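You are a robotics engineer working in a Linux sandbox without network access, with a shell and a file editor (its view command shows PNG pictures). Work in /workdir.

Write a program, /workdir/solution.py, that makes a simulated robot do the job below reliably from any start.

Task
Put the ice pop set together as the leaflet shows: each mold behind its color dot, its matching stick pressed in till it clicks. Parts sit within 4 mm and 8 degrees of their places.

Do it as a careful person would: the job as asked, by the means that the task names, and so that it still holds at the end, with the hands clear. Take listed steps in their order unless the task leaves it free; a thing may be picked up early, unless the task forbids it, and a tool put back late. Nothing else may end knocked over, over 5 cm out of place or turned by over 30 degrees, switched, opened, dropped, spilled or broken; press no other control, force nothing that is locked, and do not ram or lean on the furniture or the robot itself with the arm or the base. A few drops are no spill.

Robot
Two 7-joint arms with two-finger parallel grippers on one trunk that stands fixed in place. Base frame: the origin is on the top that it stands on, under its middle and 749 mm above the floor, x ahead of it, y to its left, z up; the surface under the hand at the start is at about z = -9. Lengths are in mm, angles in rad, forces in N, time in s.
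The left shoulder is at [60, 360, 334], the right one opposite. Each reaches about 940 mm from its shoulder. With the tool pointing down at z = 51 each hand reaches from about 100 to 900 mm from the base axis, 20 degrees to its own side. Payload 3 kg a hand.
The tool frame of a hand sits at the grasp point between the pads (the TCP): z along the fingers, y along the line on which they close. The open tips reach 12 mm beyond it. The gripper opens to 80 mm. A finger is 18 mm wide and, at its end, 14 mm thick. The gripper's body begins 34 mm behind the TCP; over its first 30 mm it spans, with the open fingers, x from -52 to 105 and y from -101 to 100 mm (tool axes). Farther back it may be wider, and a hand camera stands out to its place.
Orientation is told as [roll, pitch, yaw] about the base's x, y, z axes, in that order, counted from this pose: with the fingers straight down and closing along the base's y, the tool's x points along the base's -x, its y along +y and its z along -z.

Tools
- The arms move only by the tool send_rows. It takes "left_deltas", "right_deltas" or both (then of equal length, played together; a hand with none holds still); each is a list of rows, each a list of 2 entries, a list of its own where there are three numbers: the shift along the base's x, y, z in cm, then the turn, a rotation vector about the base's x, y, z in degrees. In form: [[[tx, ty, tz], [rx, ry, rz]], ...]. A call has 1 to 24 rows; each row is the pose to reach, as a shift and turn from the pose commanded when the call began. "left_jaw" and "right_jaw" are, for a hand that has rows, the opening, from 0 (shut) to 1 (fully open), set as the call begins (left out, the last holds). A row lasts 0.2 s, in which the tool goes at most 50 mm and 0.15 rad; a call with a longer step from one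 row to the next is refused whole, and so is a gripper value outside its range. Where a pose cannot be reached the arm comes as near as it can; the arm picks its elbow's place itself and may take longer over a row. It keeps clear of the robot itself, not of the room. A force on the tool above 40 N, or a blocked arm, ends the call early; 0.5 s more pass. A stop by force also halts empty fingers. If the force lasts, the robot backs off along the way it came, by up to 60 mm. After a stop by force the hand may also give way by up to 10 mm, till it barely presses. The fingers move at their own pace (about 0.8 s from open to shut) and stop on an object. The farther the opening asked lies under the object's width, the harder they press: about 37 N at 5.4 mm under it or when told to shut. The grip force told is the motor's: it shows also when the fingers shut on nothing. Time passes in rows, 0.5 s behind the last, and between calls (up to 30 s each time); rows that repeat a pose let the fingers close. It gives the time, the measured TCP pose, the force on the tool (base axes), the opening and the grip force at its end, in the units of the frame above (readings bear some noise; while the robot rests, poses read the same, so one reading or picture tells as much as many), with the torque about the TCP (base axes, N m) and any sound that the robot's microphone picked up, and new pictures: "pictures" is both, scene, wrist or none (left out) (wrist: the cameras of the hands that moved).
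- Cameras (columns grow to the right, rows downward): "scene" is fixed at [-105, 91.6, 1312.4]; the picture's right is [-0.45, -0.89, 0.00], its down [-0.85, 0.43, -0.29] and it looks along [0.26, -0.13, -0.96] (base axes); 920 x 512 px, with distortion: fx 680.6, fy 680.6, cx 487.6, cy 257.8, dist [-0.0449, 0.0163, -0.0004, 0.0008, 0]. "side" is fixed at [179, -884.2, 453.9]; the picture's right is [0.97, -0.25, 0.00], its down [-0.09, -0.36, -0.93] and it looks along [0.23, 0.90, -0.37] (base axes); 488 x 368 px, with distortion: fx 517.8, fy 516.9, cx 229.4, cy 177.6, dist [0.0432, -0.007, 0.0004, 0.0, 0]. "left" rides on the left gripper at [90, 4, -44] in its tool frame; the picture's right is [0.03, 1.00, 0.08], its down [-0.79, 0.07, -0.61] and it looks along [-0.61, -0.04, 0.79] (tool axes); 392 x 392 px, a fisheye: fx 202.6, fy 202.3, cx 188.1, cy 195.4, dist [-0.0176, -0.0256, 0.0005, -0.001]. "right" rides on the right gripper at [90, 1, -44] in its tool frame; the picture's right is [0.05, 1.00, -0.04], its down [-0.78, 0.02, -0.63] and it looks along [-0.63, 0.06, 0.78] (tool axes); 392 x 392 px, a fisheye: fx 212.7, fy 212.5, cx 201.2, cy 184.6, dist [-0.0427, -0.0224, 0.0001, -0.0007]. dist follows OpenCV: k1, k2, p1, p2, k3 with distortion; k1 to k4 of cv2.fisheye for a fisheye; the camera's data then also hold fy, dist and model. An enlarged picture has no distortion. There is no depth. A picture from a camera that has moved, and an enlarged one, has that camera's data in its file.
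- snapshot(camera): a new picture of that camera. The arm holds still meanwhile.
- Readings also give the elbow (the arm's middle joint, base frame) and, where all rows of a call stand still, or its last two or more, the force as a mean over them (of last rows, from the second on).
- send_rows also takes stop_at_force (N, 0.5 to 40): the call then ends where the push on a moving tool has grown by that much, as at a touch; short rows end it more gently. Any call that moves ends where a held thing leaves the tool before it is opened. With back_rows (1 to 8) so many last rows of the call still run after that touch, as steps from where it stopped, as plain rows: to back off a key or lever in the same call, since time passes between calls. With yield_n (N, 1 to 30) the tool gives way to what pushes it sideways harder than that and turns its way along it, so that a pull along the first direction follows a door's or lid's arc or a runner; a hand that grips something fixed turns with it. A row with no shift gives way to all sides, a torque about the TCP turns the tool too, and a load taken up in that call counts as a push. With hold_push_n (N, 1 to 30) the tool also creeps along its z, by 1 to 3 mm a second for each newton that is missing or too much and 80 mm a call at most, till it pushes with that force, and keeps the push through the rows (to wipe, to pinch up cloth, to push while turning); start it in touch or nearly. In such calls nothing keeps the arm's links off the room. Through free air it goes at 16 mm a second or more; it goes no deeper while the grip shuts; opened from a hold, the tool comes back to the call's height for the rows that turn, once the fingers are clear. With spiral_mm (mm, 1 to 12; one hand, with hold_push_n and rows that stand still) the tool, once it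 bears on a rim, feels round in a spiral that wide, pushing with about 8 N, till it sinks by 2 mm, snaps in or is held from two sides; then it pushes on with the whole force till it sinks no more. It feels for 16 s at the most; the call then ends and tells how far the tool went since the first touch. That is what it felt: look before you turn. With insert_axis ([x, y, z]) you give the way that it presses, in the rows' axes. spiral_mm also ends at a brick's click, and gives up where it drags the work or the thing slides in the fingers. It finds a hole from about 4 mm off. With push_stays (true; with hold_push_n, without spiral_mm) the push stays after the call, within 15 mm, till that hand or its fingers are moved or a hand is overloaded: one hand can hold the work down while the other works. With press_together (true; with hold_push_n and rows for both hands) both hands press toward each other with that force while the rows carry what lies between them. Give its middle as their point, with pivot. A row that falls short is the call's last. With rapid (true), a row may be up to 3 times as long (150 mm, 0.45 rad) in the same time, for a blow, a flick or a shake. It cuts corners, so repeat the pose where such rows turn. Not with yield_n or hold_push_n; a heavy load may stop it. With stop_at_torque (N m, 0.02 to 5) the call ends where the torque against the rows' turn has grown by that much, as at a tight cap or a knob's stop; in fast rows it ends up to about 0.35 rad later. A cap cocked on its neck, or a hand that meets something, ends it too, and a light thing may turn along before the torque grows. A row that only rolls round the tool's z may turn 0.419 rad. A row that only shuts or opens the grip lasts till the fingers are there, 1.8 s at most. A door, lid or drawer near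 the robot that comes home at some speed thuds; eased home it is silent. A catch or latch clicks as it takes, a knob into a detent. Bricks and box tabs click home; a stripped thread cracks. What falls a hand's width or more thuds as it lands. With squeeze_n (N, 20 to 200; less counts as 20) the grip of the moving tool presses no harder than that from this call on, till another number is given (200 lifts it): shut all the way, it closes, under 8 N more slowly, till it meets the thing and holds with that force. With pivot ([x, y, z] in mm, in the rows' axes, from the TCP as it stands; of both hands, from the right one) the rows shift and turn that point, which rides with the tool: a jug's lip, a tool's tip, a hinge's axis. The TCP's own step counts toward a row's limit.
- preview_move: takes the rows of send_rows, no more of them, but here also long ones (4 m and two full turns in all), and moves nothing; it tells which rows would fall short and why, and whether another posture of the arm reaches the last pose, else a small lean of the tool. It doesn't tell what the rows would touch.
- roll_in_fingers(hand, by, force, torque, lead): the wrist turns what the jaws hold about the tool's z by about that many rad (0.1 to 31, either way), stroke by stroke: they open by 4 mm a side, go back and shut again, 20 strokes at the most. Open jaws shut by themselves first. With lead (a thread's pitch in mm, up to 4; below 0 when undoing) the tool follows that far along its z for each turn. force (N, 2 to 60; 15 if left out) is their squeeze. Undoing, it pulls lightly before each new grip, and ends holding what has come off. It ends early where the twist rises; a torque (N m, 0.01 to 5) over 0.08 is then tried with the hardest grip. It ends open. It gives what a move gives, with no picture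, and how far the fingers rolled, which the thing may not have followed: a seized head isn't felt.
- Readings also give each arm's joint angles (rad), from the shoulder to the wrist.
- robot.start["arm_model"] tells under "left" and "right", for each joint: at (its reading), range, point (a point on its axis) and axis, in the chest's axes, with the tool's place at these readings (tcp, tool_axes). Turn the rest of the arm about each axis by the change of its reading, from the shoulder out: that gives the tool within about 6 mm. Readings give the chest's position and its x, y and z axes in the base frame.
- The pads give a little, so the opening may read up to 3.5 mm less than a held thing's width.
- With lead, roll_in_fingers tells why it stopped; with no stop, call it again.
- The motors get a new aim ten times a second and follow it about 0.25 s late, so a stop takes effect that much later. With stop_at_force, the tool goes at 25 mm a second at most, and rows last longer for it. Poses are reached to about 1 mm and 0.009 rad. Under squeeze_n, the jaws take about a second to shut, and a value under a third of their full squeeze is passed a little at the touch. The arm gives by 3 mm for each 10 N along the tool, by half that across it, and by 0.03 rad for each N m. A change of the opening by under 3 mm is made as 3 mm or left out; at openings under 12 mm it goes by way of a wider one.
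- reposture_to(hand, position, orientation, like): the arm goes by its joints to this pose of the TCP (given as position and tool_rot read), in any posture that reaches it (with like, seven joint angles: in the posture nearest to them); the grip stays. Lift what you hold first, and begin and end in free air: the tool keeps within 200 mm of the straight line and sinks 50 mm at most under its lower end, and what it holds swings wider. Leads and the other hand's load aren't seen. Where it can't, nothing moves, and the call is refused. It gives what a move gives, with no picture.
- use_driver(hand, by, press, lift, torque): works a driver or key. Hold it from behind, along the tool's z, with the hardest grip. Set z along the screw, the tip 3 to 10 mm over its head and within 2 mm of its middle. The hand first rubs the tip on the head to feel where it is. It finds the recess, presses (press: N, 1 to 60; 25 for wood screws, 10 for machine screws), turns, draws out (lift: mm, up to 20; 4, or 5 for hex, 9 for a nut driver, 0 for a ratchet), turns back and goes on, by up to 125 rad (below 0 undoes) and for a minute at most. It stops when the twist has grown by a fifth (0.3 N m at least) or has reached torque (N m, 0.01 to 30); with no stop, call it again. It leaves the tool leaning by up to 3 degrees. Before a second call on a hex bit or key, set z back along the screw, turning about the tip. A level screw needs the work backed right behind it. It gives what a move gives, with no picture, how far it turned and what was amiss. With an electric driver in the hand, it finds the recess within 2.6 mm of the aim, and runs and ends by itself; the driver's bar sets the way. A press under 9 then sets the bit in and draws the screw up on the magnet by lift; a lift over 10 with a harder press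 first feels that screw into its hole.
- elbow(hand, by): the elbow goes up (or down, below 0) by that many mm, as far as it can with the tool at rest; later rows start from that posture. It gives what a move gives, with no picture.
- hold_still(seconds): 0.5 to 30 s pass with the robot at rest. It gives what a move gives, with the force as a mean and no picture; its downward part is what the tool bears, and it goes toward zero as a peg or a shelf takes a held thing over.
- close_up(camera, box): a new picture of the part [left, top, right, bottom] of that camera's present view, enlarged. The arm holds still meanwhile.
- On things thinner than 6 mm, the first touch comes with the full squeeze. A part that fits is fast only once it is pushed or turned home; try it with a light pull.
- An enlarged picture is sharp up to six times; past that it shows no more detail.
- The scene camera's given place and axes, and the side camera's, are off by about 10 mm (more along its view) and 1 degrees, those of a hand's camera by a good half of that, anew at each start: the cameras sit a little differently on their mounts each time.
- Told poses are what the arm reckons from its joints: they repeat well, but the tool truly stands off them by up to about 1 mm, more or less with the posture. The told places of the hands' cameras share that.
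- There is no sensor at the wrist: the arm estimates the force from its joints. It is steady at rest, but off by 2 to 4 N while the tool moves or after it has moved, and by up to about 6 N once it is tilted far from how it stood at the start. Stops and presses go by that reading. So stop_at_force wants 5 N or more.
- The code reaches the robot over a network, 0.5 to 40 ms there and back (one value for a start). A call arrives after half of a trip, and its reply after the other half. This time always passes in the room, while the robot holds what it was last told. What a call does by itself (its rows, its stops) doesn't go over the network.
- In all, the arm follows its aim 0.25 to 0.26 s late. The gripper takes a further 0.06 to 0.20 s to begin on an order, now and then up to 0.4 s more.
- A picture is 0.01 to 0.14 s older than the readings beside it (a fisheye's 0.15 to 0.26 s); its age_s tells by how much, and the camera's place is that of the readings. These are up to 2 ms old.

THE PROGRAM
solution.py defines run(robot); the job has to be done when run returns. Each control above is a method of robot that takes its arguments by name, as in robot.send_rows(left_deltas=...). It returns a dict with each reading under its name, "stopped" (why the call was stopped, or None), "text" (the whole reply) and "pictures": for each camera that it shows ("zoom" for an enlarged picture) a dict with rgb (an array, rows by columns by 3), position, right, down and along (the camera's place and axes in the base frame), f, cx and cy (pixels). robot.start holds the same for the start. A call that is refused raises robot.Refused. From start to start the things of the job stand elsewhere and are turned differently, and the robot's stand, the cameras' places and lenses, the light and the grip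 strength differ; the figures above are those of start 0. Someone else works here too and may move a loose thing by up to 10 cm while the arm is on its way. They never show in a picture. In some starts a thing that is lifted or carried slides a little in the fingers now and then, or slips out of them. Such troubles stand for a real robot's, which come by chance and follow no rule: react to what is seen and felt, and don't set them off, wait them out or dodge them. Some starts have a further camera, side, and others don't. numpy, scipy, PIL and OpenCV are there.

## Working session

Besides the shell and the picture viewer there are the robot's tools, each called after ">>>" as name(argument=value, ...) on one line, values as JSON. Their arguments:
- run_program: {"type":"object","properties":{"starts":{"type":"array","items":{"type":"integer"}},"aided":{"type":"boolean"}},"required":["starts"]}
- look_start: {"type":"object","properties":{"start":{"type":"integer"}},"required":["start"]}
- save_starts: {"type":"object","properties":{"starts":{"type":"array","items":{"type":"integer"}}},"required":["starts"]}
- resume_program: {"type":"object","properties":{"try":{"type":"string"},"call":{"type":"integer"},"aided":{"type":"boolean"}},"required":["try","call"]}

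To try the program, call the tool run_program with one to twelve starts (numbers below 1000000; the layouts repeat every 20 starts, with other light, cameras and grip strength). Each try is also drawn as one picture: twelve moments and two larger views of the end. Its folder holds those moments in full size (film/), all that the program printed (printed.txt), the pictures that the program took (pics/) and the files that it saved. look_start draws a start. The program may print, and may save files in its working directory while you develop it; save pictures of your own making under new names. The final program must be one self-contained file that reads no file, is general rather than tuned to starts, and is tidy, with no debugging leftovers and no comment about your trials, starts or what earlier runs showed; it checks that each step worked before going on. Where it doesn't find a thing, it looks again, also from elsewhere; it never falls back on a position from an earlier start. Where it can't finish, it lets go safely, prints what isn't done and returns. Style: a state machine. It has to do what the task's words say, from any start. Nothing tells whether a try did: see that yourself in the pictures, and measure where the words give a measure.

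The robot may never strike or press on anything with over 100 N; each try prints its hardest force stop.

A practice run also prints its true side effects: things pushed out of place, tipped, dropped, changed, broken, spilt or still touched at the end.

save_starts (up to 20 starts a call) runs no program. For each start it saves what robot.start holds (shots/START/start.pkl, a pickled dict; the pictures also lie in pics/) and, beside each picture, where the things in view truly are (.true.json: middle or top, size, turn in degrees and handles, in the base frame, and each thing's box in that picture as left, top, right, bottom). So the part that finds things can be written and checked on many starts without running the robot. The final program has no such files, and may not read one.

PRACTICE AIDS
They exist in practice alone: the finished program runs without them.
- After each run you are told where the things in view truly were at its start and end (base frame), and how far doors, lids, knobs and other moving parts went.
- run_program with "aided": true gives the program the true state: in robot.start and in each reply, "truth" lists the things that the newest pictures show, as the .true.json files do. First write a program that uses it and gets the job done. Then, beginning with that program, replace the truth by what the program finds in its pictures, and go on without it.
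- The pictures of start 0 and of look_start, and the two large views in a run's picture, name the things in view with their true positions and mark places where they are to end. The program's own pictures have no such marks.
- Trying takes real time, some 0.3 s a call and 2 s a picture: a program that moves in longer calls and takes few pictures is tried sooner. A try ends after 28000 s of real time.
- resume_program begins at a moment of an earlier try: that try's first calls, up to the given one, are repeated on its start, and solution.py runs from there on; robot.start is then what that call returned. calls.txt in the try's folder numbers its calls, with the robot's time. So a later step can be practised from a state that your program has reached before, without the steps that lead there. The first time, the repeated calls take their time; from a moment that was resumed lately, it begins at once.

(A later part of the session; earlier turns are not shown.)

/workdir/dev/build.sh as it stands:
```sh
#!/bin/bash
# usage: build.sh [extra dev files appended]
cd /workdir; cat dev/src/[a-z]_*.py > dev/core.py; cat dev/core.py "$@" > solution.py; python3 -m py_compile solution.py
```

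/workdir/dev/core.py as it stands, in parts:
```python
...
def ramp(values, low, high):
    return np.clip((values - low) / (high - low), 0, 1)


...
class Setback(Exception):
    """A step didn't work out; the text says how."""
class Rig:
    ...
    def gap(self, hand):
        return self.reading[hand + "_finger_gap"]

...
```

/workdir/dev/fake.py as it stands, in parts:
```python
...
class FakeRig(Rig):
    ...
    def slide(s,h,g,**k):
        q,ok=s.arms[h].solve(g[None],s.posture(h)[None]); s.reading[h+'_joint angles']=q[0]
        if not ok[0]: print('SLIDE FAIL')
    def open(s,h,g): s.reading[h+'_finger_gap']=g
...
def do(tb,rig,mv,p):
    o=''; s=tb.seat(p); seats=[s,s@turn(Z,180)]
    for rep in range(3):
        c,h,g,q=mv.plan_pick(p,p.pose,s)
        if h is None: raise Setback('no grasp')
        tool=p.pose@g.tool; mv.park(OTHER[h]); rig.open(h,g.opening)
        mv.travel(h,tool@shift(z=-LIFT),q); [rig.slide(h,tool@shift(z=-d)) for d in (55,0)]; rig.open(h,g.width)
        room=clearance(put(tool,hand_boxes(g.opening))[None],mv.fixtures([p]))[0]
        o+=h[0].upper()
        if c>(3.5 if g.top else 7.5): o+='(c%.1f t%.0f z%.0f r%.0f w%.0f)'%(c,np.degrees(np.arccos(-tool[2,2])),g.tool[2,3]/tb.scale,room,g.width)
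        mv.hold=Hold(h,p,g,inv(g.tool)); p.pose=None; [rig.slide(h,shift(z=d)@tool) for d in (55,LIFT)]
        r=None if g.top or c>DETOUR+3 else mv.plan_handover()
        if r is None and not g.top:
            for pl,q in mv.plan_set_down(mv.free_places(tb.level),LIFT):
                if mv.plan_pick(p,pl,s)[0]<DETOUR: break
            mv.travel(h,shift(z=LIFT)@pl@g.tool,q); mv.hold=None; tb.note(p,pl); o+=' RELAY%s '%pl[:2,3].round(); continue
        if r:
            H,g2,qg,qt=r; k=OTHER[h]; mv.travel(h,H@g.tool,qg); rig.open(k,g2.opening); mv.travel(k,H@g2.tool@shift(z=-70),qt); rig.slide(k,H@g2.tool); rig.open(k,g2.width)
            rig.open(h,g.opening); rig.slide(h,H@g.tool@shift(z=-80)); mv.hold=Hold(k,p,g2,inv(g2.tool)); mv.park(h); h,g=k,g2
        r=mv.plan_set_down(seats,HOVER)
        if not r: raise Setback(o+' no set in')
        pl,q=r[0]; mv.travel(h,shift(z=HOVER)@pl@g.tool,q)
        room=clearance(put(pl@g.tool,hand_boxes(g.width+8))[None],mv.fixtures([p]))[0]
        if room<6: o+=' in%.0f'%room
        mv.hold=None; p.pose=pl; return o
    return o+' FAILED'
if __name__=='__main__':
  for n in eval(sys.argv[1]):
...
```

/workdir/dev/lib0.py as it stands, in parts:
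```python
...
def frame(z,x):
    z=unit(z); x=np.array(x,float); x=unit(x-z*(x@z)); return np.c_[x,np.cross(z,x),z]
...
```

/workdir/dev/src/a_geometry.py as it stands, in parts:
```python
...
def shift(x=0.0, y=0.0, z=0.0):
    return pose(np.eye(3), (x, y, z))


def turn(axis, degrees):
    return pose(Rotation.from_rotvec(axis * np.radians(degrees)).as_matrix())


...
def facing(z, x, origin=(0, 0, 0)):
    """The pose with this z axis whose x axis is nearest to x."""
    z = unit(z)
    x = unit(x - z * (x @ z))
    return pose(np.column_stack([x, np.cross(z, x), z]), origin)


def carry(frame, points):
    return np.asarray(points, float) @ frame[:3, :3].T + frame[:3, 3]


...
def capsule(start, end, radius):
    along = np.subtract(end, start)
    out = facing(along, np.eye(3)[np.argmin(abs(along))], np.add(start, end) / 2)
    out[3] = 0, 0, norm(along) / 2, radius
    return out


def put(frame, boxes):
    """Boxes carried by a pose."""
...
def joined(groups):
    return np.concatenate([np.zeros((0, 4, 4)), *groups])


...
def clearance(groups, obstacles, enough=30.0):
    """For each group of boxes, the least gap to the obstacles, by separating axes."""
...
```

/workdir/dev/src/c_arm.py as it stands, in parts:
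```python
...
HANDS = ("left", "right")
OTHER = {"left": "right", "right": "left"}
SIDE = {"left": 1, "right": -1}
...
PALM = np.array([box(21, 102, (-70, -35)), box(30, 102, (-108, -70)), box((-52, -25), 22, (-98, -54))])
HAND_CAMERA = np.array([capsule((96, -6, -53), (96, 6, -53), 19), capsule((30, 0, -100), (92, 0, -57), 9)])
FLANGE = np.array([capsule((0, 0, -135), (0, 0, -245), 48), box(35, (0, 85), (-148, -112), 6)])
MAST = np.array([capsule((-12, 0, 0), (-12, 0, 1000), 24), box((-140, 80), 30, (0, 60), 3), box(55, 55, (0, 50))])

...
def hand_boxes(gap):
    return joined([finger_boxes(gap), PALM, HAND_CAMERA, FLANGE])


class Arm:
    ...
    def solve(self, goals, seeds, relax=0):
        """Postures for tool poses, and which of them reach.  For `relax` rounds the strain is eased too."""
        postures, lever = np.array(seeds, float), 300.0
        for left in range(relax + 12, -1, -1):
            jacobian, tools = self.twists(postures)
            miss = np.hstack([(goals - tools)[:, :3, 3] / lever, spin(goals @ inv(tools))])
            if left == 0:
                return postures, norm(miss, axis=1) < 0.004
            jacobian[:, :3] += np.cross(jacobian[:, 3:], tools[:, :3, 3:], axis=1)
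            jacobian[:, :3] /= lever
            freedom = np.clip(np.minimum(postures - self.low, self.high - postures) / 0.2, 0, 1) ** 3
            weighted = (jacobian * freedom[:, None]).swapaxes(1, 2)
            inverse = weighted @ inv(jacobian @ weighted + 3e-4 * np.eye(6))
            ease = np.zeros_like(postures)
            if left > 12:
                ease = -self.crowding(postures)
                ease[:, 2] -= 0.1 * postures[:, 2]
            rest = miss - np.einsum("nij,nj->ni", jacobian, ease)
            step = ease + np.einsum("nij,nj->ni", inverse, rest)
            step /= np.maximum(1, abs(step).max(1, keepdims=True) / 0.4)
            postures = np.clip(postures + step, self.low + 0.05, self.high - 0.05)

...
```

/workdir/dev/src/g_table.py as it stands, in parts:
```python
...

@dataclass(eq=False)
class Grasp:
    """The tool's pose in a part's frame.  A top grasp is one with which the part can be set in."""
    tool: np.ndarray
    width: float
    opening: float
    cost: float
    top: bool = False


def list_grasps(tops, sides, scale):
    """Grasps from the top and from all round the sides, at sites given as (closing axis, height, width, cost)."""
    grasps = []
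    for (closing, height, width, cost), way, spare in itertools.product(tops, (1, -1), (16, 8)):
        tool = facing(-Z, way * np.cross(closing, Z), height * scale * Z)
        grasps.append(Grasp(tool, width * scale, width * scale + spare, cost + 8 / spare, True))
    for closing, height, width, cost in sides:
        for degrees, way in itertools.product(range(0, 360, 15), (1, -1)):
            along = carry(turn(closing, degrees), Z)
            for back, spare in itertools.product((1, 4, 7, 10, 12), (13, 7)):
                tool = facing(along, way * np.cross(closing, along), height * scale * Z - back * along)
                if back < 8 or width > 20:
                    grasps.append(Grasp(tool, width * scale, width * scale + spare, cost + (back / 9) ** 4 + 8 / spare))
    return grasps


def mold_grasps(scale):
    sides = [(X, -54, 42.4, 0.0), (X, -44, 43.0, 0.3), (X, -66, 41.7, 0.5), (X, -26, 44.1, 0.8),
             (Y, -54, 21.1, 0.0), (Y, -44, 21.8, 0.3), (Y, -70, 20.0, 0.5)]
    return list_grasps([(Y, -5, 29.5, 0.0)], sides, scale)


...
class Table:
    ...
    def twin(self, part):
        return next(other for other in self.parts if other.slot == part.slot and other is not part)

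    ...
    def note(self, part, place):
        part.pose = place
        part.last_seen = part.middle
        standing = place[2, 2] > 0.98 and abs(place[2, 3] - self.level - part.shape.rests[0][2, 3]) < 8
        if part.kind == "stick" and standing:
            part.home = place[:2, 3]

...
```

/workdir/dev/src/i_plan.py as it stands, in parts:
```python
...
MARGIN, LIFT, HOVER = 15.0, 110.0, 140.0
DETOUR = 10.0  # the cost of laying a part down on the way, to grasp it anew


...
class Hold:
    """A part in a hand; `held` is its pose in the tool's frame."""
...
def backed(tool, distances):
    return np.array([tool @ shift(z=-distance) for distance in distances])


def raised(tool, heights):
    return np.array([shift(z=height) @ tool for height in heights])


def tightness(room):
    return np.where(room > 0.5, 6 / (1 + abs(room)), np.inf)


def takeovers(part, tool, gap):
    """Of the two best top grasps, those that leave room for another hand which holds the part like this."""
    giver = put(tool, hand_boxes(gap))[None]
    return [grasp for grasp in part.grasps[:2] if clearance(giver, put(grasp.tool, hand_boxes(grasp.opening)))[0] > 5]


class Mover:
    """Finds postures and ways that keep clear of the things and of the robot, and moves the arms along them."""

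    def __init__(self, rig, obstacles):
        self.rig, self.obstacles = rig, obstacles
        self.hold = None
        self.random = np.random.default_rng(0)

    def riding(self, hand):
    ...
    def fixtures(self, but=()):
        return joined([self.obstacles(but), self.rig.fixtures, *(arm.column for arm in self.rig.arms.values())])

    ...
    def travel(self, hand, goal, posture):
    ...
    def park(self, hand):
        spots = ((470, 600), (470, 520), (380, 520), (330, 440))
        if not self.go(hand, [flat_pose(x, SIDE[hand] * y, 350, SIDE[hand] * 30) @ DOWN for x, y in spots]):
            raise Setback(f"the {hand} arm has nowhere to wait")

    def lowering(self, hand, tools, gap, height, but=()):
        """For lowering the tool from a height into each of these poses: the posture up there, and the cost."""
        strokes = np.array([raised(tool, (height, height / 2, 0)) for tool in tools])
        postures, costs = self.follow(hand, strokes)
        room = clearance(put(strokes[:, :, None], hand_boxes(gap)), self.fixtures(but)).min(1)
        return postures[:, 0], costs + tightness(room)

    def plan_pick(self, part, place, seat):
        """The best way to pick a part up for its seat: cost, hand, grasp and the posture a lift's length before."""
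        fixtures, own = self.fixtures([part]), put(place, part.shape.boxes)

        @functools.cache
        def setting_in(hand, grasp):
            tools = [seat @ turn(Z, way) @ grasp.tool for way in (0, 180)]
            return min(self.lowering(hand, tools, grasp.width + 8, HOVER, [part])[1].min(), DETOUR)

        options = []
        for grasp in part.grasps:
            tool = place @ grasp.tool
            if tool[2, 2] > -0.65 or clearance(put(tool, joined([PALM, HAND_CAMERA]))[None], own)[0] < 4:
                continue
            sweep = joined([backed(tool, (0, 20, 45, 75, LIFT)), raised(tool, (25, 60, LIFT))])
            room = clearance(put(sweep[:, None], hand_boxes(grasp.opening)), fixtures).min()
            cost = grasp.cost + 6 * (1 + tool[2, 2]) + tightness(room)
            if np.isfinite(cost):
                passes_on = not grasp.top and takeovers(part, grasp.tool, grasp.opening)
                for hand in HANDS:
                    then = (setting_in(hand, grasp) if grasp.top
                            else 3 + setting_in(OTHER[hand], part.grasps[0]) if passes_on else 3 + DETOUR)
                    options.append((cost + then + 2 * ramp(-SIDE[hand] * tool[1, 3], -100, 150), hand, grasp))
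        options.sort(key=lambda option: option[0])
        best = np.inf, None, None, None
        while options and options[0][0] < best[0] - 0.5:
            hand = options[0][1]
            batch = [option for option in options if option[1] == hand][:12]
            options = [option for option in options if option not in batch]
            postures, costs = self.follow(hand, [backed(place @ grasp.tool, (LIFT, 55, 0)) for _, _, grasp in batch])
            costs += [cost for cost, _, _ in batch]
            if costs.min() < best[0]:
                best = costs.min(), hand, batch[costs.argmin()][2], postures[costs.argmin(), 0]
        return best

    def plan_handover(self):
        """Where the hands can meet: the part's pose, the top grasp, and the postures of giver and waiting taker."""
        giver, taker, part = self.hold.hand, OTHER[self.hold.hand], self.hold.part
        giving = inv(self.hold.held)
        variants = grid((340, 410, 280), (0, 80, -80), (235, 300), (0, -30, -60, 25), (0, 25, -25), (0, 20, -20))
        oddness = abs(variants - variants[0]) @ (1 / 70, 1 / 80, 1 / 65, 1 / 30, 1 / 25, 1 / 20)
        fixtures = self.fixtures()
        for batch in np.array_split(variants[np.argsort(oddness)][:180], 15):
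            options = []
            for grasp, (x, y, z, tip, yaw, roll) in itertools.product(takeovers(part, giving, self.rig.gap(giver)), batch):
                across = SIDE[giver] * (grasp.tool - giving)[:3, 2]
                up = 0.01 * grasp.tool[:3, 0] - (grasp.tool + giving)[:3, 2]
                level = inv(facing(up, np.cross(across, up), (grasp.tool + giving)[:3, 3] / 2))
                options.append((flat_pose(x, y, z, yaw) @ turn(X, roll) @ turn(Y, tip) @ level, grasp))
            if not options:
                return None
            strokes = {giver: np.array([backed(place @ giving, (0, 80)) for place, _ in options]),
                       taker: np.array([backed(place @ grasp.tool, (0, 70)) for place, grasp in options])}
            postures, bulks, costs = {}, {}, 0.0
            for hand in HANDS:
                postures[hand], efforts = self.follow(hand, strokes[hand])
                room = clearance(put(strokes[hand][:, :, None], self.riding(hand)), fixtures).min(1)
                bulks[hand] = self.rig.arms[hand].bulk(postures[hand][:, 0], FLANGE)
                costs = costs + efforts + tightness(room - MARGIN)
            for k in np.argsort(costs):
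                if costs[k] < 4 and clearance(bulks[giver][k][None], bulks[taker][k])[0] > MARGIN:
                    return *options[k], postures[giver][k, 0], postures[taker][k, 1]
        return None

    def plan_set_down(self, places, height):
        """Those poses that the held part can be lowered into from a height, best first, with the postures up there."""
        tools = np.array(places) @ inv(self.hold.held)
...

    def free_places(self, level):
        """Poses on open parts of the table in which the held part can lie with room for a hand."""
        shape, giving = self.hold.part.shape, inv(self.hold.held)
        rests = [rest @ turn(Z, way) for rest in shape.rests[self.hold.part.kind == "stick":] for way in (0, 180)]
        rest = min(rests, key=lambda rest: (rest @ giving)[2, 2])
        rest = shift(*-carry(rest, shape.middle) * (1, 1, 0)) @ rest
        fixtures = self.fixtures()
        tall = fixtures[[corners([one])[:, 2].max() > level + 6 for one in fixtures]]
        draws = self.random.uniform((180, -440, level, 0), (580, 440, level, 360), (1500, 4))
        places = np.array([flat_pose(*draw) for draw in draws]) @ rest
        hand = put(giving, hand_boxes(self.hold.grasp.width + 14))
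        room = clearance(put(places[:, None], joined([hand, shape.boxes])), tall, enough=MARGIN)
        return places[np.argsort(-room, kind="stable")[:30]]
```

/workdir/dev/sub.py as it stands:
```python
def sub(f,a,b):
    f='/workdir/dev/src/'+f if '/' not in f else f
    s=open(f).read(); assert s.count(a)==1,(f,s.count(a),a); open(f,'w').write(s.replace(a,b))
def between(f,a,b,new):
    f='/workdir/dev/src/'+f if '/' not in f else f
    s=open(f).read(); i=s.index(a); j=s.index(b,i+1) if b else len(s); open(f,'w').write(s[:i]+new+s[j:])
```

```bash
cd /workdir && python3 - <<'E'
import sys; sys.path.insert(0,'/workdir/dev')
from sub import *
sub('c_arm.py','capsule((-12, 0, 0), (-12, 0, 1000), 24)','capsule((0, 0, 0), (-180, 0, 1000), 24)')
sub('c_arm.py','ease[:, 2] -= 0.1 * postures[:, 2]','ease[:, 2] += 0.15 * (0.6 * np.array(seeds)[:, 2] - postures[:, 2])')
sub('i_plan.py','''        @functools.cache
        def setting_in(hand, grasp):
            tools = [seat @ turn(Z, way) @ grasp.tool for way in (0, 180)]
            return min(self.lowering(hand, tools, grasp.width + 8, HOVER, [part])[1].min(), DETOUR)

''','''        setting_in = functools.cache(lambda hand, grasp: min(self.setting_in(hand, part, grasp, seat), DETOUR))
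''')
sub('i_plan.py','''put(place, part.shape.boxes)

        setting_in''','''put(place, part.shape.boxes)
        setting_in''')
sub('i_plan.py','''    def plan_pick''','''    def setting_in(self, hand, part, grasp, seat):
        tools = [seat @ turn(Z, way) @ grasp.tool for way in (0, 180)]
        return self.lowering(hand, tools, grasp.width + 8, HOVER, [part])[1].min()

    def plan_pick''')
sub('i_plan.py','''            sweep = joined([backed(tool, (0, 20, 45, 75, LIFT)), raised(tool, (25, 60, LIFT))])
            room = clearance(put(sweep[:, None],''','''            room = clearance(put(pick_stroke(tool)[:, None],''')
sub('i_plan.py','[backed(place @ grasp.tool, (LIFT, 55, 0)) for _, _, grasp in batch]','[pick_stroke(place @ grasp.tool) for _, _, grasp in batch]')
sub('i_plan.py','''def tightness''','''def pick_stroke(tool):
    return joined([backed(tool, (LIFT, 60, 25, 0)), raised(tool, (25, 60, LIFT))])


def tightness''')
sub('/workdir/dev/fake.py',"r=None if g.top or c>DETOUR+3 else","r=None if g.top or mv.setting_in(OTHER[h],p,p.grasps[0],s)>=DETOUR else")
sub('/workdir/dev/fake.py',"            for pl,q in mv.plan_set_down(mv.free_places(tb.level),LIFT):","            r=mv.plan_set_down(mv.free_places(tb.level),LIFT)\n            if not r: raise Setback(o+' no place')\n            for pl,q in r:")
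sub('/workdir/dev/fake.py',"3.5 if g.top else 7.5","5.5 if g.top else 9")
E
dev/build.sh; python3 dev/fake.py "range(0,20,2)" > /tmp/a.txt & python3 dev/fake.py "range(1,20,2)"; wait; cat /tmp/a.txt
```

```text
1 y:L(c12.3 t4 z-44 r3 w42) | o:R | r:R(c17.1 t4 z-54 r8 w41) RELAY[ 514. -368.] R | p:R(c12.0 t11 z-65 r3 w41) | b:L(c11.3 t4 z-44 r1 w42) | g:L | y:L | o:L | r:L | p:L | b:R | g:L swings 83 27 s
3 y:L(c16.5 t11 z-24 r4 w45) RELAY[464. 366.] L | o:L | r:R | p:R | b:R | g:R | yellow stick !! L(c17.1 t15 z26 r13 w22) no place | o:R(c16.6 t45 z25 r17 w12) RELAY[ 463. -263.] R(c9.4 t6 z-23 r1 w3) | r:L | p:R(c6.6 t0 z19 r14 w12) | b:L(c6.3 t0 z19 r14 w22) | g:L swings 94 34 s
5 y:L | o:L | r:R | p:L(c9.4 t19 z-27 r4 w41) | b:R(c12.0 t4 z-54 r2 w39) | g:L(c10.2 t4 z-54 r2 w39) | y:R | o:R | r:R | p:R | b:R | g:R swings 69 24 s
7 y:L | o:R(c9.9 t4 z-44 r3 w42) | r:R | p:R(c17.6 t11 z-53 r4 w42) RELAY[ 599. -384.] R | b:L(c12.2 t19 z-29 r1 w43) | g:L | y:R | o:R | r:L | p:R | b:L | g:L swings 83 28 s
9 y:R(c10.6 t4 z-44 r2 w43) | o:R | r:R | p:R(c18.6 t4 z-54 r2 w42) RELAY[452. 262.] L | b:R(c9.1 t4 z-54 r3 w42) | g:R(c10.6 t4 z-44 r2 w43) | y:L | o:L(c6.4 t0 z19 r9 w22) | r:L | p:L | b:L | g:R(c17.1 t45 z25 r16 w22) RELAY[480. 303.] L swings 102 38 s
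11 y:L | o:L | r:R | p:R | b:L | g:R | y:R | o:R | r:L | p:L | b:R | g:R swings 80 23 s
13 y:L | o:L | r:R | p:R | b:L | g:R(c11.8 t4 z-44 r1 w45) | y:R | o:R | red stick !! R(c11.3 t0 z19 r11 w13) no set in | p:R | b:R | green stick !! R(c11.8 t0 z19 r15 w13) no set in swings 70 23 s
15 y:R(c11.7 t4 z-44 r2 w40) | o:R | r:R | p:R | b:L | g:L | y:L | o:L | r:L | p:R(c6.2 t0 z19 r11 w11) | b:L | g:R swings 84 24 s
17 y:R | o:L | r:R | p:R(c11.6 t11 z-63 r1 w41) | b:L | g:L | y:R | o:R | r:R | p:R | b:R | g:R swings 67 22 s
19 y:L | o:L | r:R | p:R | b:L | g:L | y:R | o:R | r:L | p:R | b:L | g:L swings 81 23 s
0 y:L | o:L(c9.1 t4 z-44 r1 w42) | r:R | p:R | b:R | g:L(c11.5 t19 z-29 r2 w43) | y:R | o:R | r:R | p:R | b:R | g:R swings 71 22 s
2 y:L | o:L | r:L | p:L | b:L | g:L | y:L | o:L | r:L | p:L | b:L | g:L swings 79 20 s
4 y:L | o:L | r:R(c9.2 t4 z-44 r2 w44) | p:R(c9.2 t4 z-54 r3 w43) | b:L | g:L | y:R | o:L | r:L | p:R | b:L | g:R swings 78 24 s
6 y:L | o:R | r:R | p:R | b:L | g:L | y:L | o:L | r:R | p:R | b:R | g:R swings 75 24 s
8 y:L | o:L | r:R | p:R | b:L | g:R(c10.5 t4 z-44 r2 w44) | y:L | o:R | r:L | p:L | b:L | g:L swings 72 23 s
10 y:L | o:L | r:L | p:L | b:L | g:L | y:L | o:R | r:L | p:L | b:L | g:L swings 85 25 s
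12 y:L | o:L | r:R | p:R | b:L | g:L | y:R | o:R | r:R | p:L | b:R | g:L swings 79 22 s
14 y:L | o:L | r:R | p:L(c18.2 t41 z-23 r4 w42) RELAY[527. 425.] L | b:R | g:L(c10.2 t4 z-44 r1 w41) | y:R | o:R | r:R | p:R | b:R | g:L swings 71 31 s
16 y:L | o:L | r:R | p:L | b:L | g:L | y:L | o:L | r:L | p:L(c6.3 t0 z19 r13 w21) | b:L | g:L swings 76 23 s
18 y:L | o:L | r:R | p:R | b:L(c9.9 t4 z-44 r2 w42) | g:L | y:L | o:R | r:R | p:R | b:R | g:L swings 76 23 s
```

```bash
cd /workdir && python3 - <<'E'
import sys; sys.path.insert(0,'/workdir/dev')
from sub import *
between('g_table.py','@dataclass(eq=False)\nclass Grasp','def mold_grasps','''@dataclass(eq=False)
class Grasp:
    """The tool's pose in a part's frame.  With a top grasp the part can be set in; a plain one is square to it."""
    tool: np.ndarray
    width: float
    opening: float
    cost: float
    top: bool
    plain: bool


def list_grasps(tops, sides, scale):
    """Grasps from the top and from the sides.  A site is (closing axis, height, width, cost), the best one first."""
    grasps = []
    kinds = (True, tops, (180, 165, 195, 150, 210), (0,), (16, 8)), (False, sides, range(90, 450, 15), (1, 4, 7, 10, 12), (13, 7))
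    for top, sites, angles, backs, spares in kinds:
        for site, degrees, back, spare, way in itertools.product(sites, angles, backs, spares, (1, -1)):
            closing, height, width, cost = site
            along = carry(turn(closing, degrees), Z)
            tool = facing(along, way * np.cross(closing, along), height * scale * Z - back * along)
            plain = site is sites[0] and degrees % 180 == angles[0] % 180 and (back, spare) == (backs[0], spares[0])
            if back < 8 or width > 20:
                grasps.append(Grasp(tool, width * scale, width * scale + spare, cost + (back / 9) ** 4 + 8 / spare, top, plain))
    return grasps


''')
between('i_plan.py','def takeovers','class Mover','''def takeovers(part, tool, gap, top):
    """The plain top grasps, or side grasps, that leave room for another hand which holds the part like this."""
    giver = put(tool, hand_boxes(gap))[None]
    return [grasp for grasp in part.grasps if grasp.plain and grasp.top == top
            and clearance(giver, put(grasp.tool, hand_boxes(grasp.opening)))[0] > 5]


def lying_rest(part, tool):
    """Of the ways that the part can lie on the table, the one in which this tool points down the most."""
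    rests = [rest @ turn(Z, way) for rest in part.shape.rests if abs(rest[2, 2]) < 0.5 for way in (0, 180)]
    rest = min(rests, key=lambda rest: (rest @ tool)[2, 2])
    return shift(*-carry(rest, part.shape.middle) * (1, 1, 0)) @ rest


''')
between('i_plan.py','        setting_in = functools','        options.sort','''        setting_in = functools.cache(lambda hand, grasp: self.setting_in(hand, part, grasp, seat))
        options = []
        for grasp in part.grasps:
            tool = place @ grasp.tool
            if tool[2, 2] > STEEP or clearance(put(tool, joined([PALM, HAND_CAMERA]))[None], own)[0] < 4:
                continue
            room = clearance(put(pick_stroke(tool)[:, None], hand_boxes(grasp.opening)), fixtures).min()
            cost = grasp.cost + 6 * (1 + tool[2, 2]) + tightness(room)
            if np.isinf(cost):
                continue
            takers = takeovers(part, grasp.tool, grasp.opening, top=True)
            detour = HANDOVER + DETOUR * (1 if (lying_rest(part, grasp.tool) @ grasp.tool)[2, 2] < STEEP else 2)
            for hand in HANDS:
                direct = (setting_in(hand, grasp) if grasp.top
                          else HANDOVER + setting_in(OTHER[hand], takers[0]) if takers else np.inf)
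                options.append((cost + min(direct, detour) + 2 * ramp(-SIDE[hand] * tool[1, 3], -100, 150), hand, grasp))
''')
sub('i_plan.py','''DETOUR = 10.0  # the cost of laying a part down on the way, to grasp it anew
''','''STEEP = -0.65  # at the table, the upward part of a tool's z is below this
HANDOVER, DETOUR = 3.0, 10.0  # the costs of changing hands, and of laying a part down to grasp it anew
''')
sub('i_plan.py','''    def plan_handover(self):
        """Where the hands can meet: the part's pose, the top grasp,''','''    def plan_handover(self, grasps):
        """Where the hands can meet: the part's pose, one of the grasps,''')
sub('i_plan.py','takeovers(part, giving, self.rig.gap(giver)), batch','grasps, batch')
sub('i_plan.py','''            if not options:
                return None
''','')
sub('i_plan.py','giver, taker, part = self.hold.hand, OTHER[self.hold.hand], self.hold.part','giver, taker = self.hold.hand, OTHER[self.hold.hand]')
between('i_plan.py','        rests = [rest @ turn(Z, way) for rest in shape.rests[self','        fixtures = self.fixtures()\n        tall','        rest = lying_rest(self.hold.part, giving)\n')
between('/workdir/dev/fake.py','        r=None if g.top',"if __name__",'''        for _ in range(3):
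            if g.top and (r:=mv.plan_set_down(seats,HOVER)):
                pl,q=r[0]; mv.travel(h,shift(z=HOVER)@pl@g.tool,q)
                room=clearance(put(pl@g.tool,hand_boxes(g.width+8))[None],mv.fixtures([p,tb.twin(p)]))[0]
                if room<6: o+=' in%.0f'%room
                mv.hold=None; p.pose=pl; return o
            G=takeovers(p,g.tool,g.width,True); r=None
            if G and mv.setting_in(OTHER[h],p,G[0],s)<DETOUR: r=mv.plan_handover(G)
            if r is None and (lying_rest(p,g.tool)@g.tool)[2,2]>STEEP: r=mv.plan_handover(takeovers(p,g.tool,g.width,False)); o+=' SIDE'
            if r is None:
                r=mv.plan_set_down(mv.free_places(tb.level),LIFT)
                if not r: raise Setback(o+' no place')
                for pl,q in r:
                    if mv.plan_pick(p,pl,s)[0]<DETOUR: break
                mv.travel(h,shift(z=LIFT)@pl@g.tool,q); mv.hold=None; tb.note(p,pl); o+=' RELAY%s '%pl[:2,3].round(); break
            H,g2,qg,qt=r; k=OTHER[h]; mv.travel(h,H@g.tool,qg); rig.open(k,g2.opening); mv.travel(k,H@g2.tool@shift(z=-70),qt); rig.slide(k,H@g2.tool); rig.open(k,g2.width)
            rig.open(h,g.opening); rig.slide(h,H@g.tool@shift(z=-80)); mv.hold=Hold(k,p,g2,inv(g2.tool)); mv.park(h); h,g=k,g2
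    return o+' FAILED'
''')
E
dev/build.sh; python3 dev/fake.py "[3,13,0]" > /tmp/a.txt & python3 dev/fake.py "[9,1,16]"; wait; cat /tmp/a.txt
```

```text
9 y:R(c10.6 t4 z-44 r2 w43) | o:R | r:R | p:R(c18.6 t4 z-54 r2 w42) RELAY[452. 262.] L | b:R(c9.0 t4 z-54 r3 w42) | g:R(c10.6 t4 z-44 r2 w43) | y:R | o:L(c6.5 t0 z19 r9 w22) | r:L | p:L | b:L | g:L(c7.9 t15 z19 r11 w22) swings 95 37 s
1 y:L(c12.3 t4 z-44 r3 w42) | o:R | r:R(c17.1 t4 z-54 r8 w41) RELAY[ 572. -396.] R | p:R(c13.1 t11 z-63 r6 w41) | b:L(c11.3 t4 z-44 r1 w42) | g:L | y:L | o:L | r:R | p:R | b:R | g:R swings 79 37 s
16 y:L | o:L | r:R | p:L | b:L | g:L | y:R | o:L | r:L | p:L | b:R | g:R swings 77 31 s
3 y:L(c16.5 t11 z-24 r4 w45) RELAY[464. 366.] L | o:L | r:R | p:R | b:R | g:R | y:L(c7.2 t15 z19 r6 w22) | o:R(c16.6 t45 z25 r17 w12) RELAY[ 508. -364.] R | r:L | p:R | b:L(c6.3 t0 z19 r14 w22) | g:L swings 88 40 s
13 y:L | o:L | r:R | p:R | b:L | g:R(c11.7 t4 z-44 r1 w45) | y:R | o:R | r:R | p:R | b:R | g:R swings 67 35 s
0 y:L | o:L(c9.1 t4 z-44 r1 w42) | r:R | p:R | b:R | g:L(c11.5 t19 z-29 r2 w43) | y:R | o:R | r:R | p:R | b:R | g:R swings 72 35 s
```

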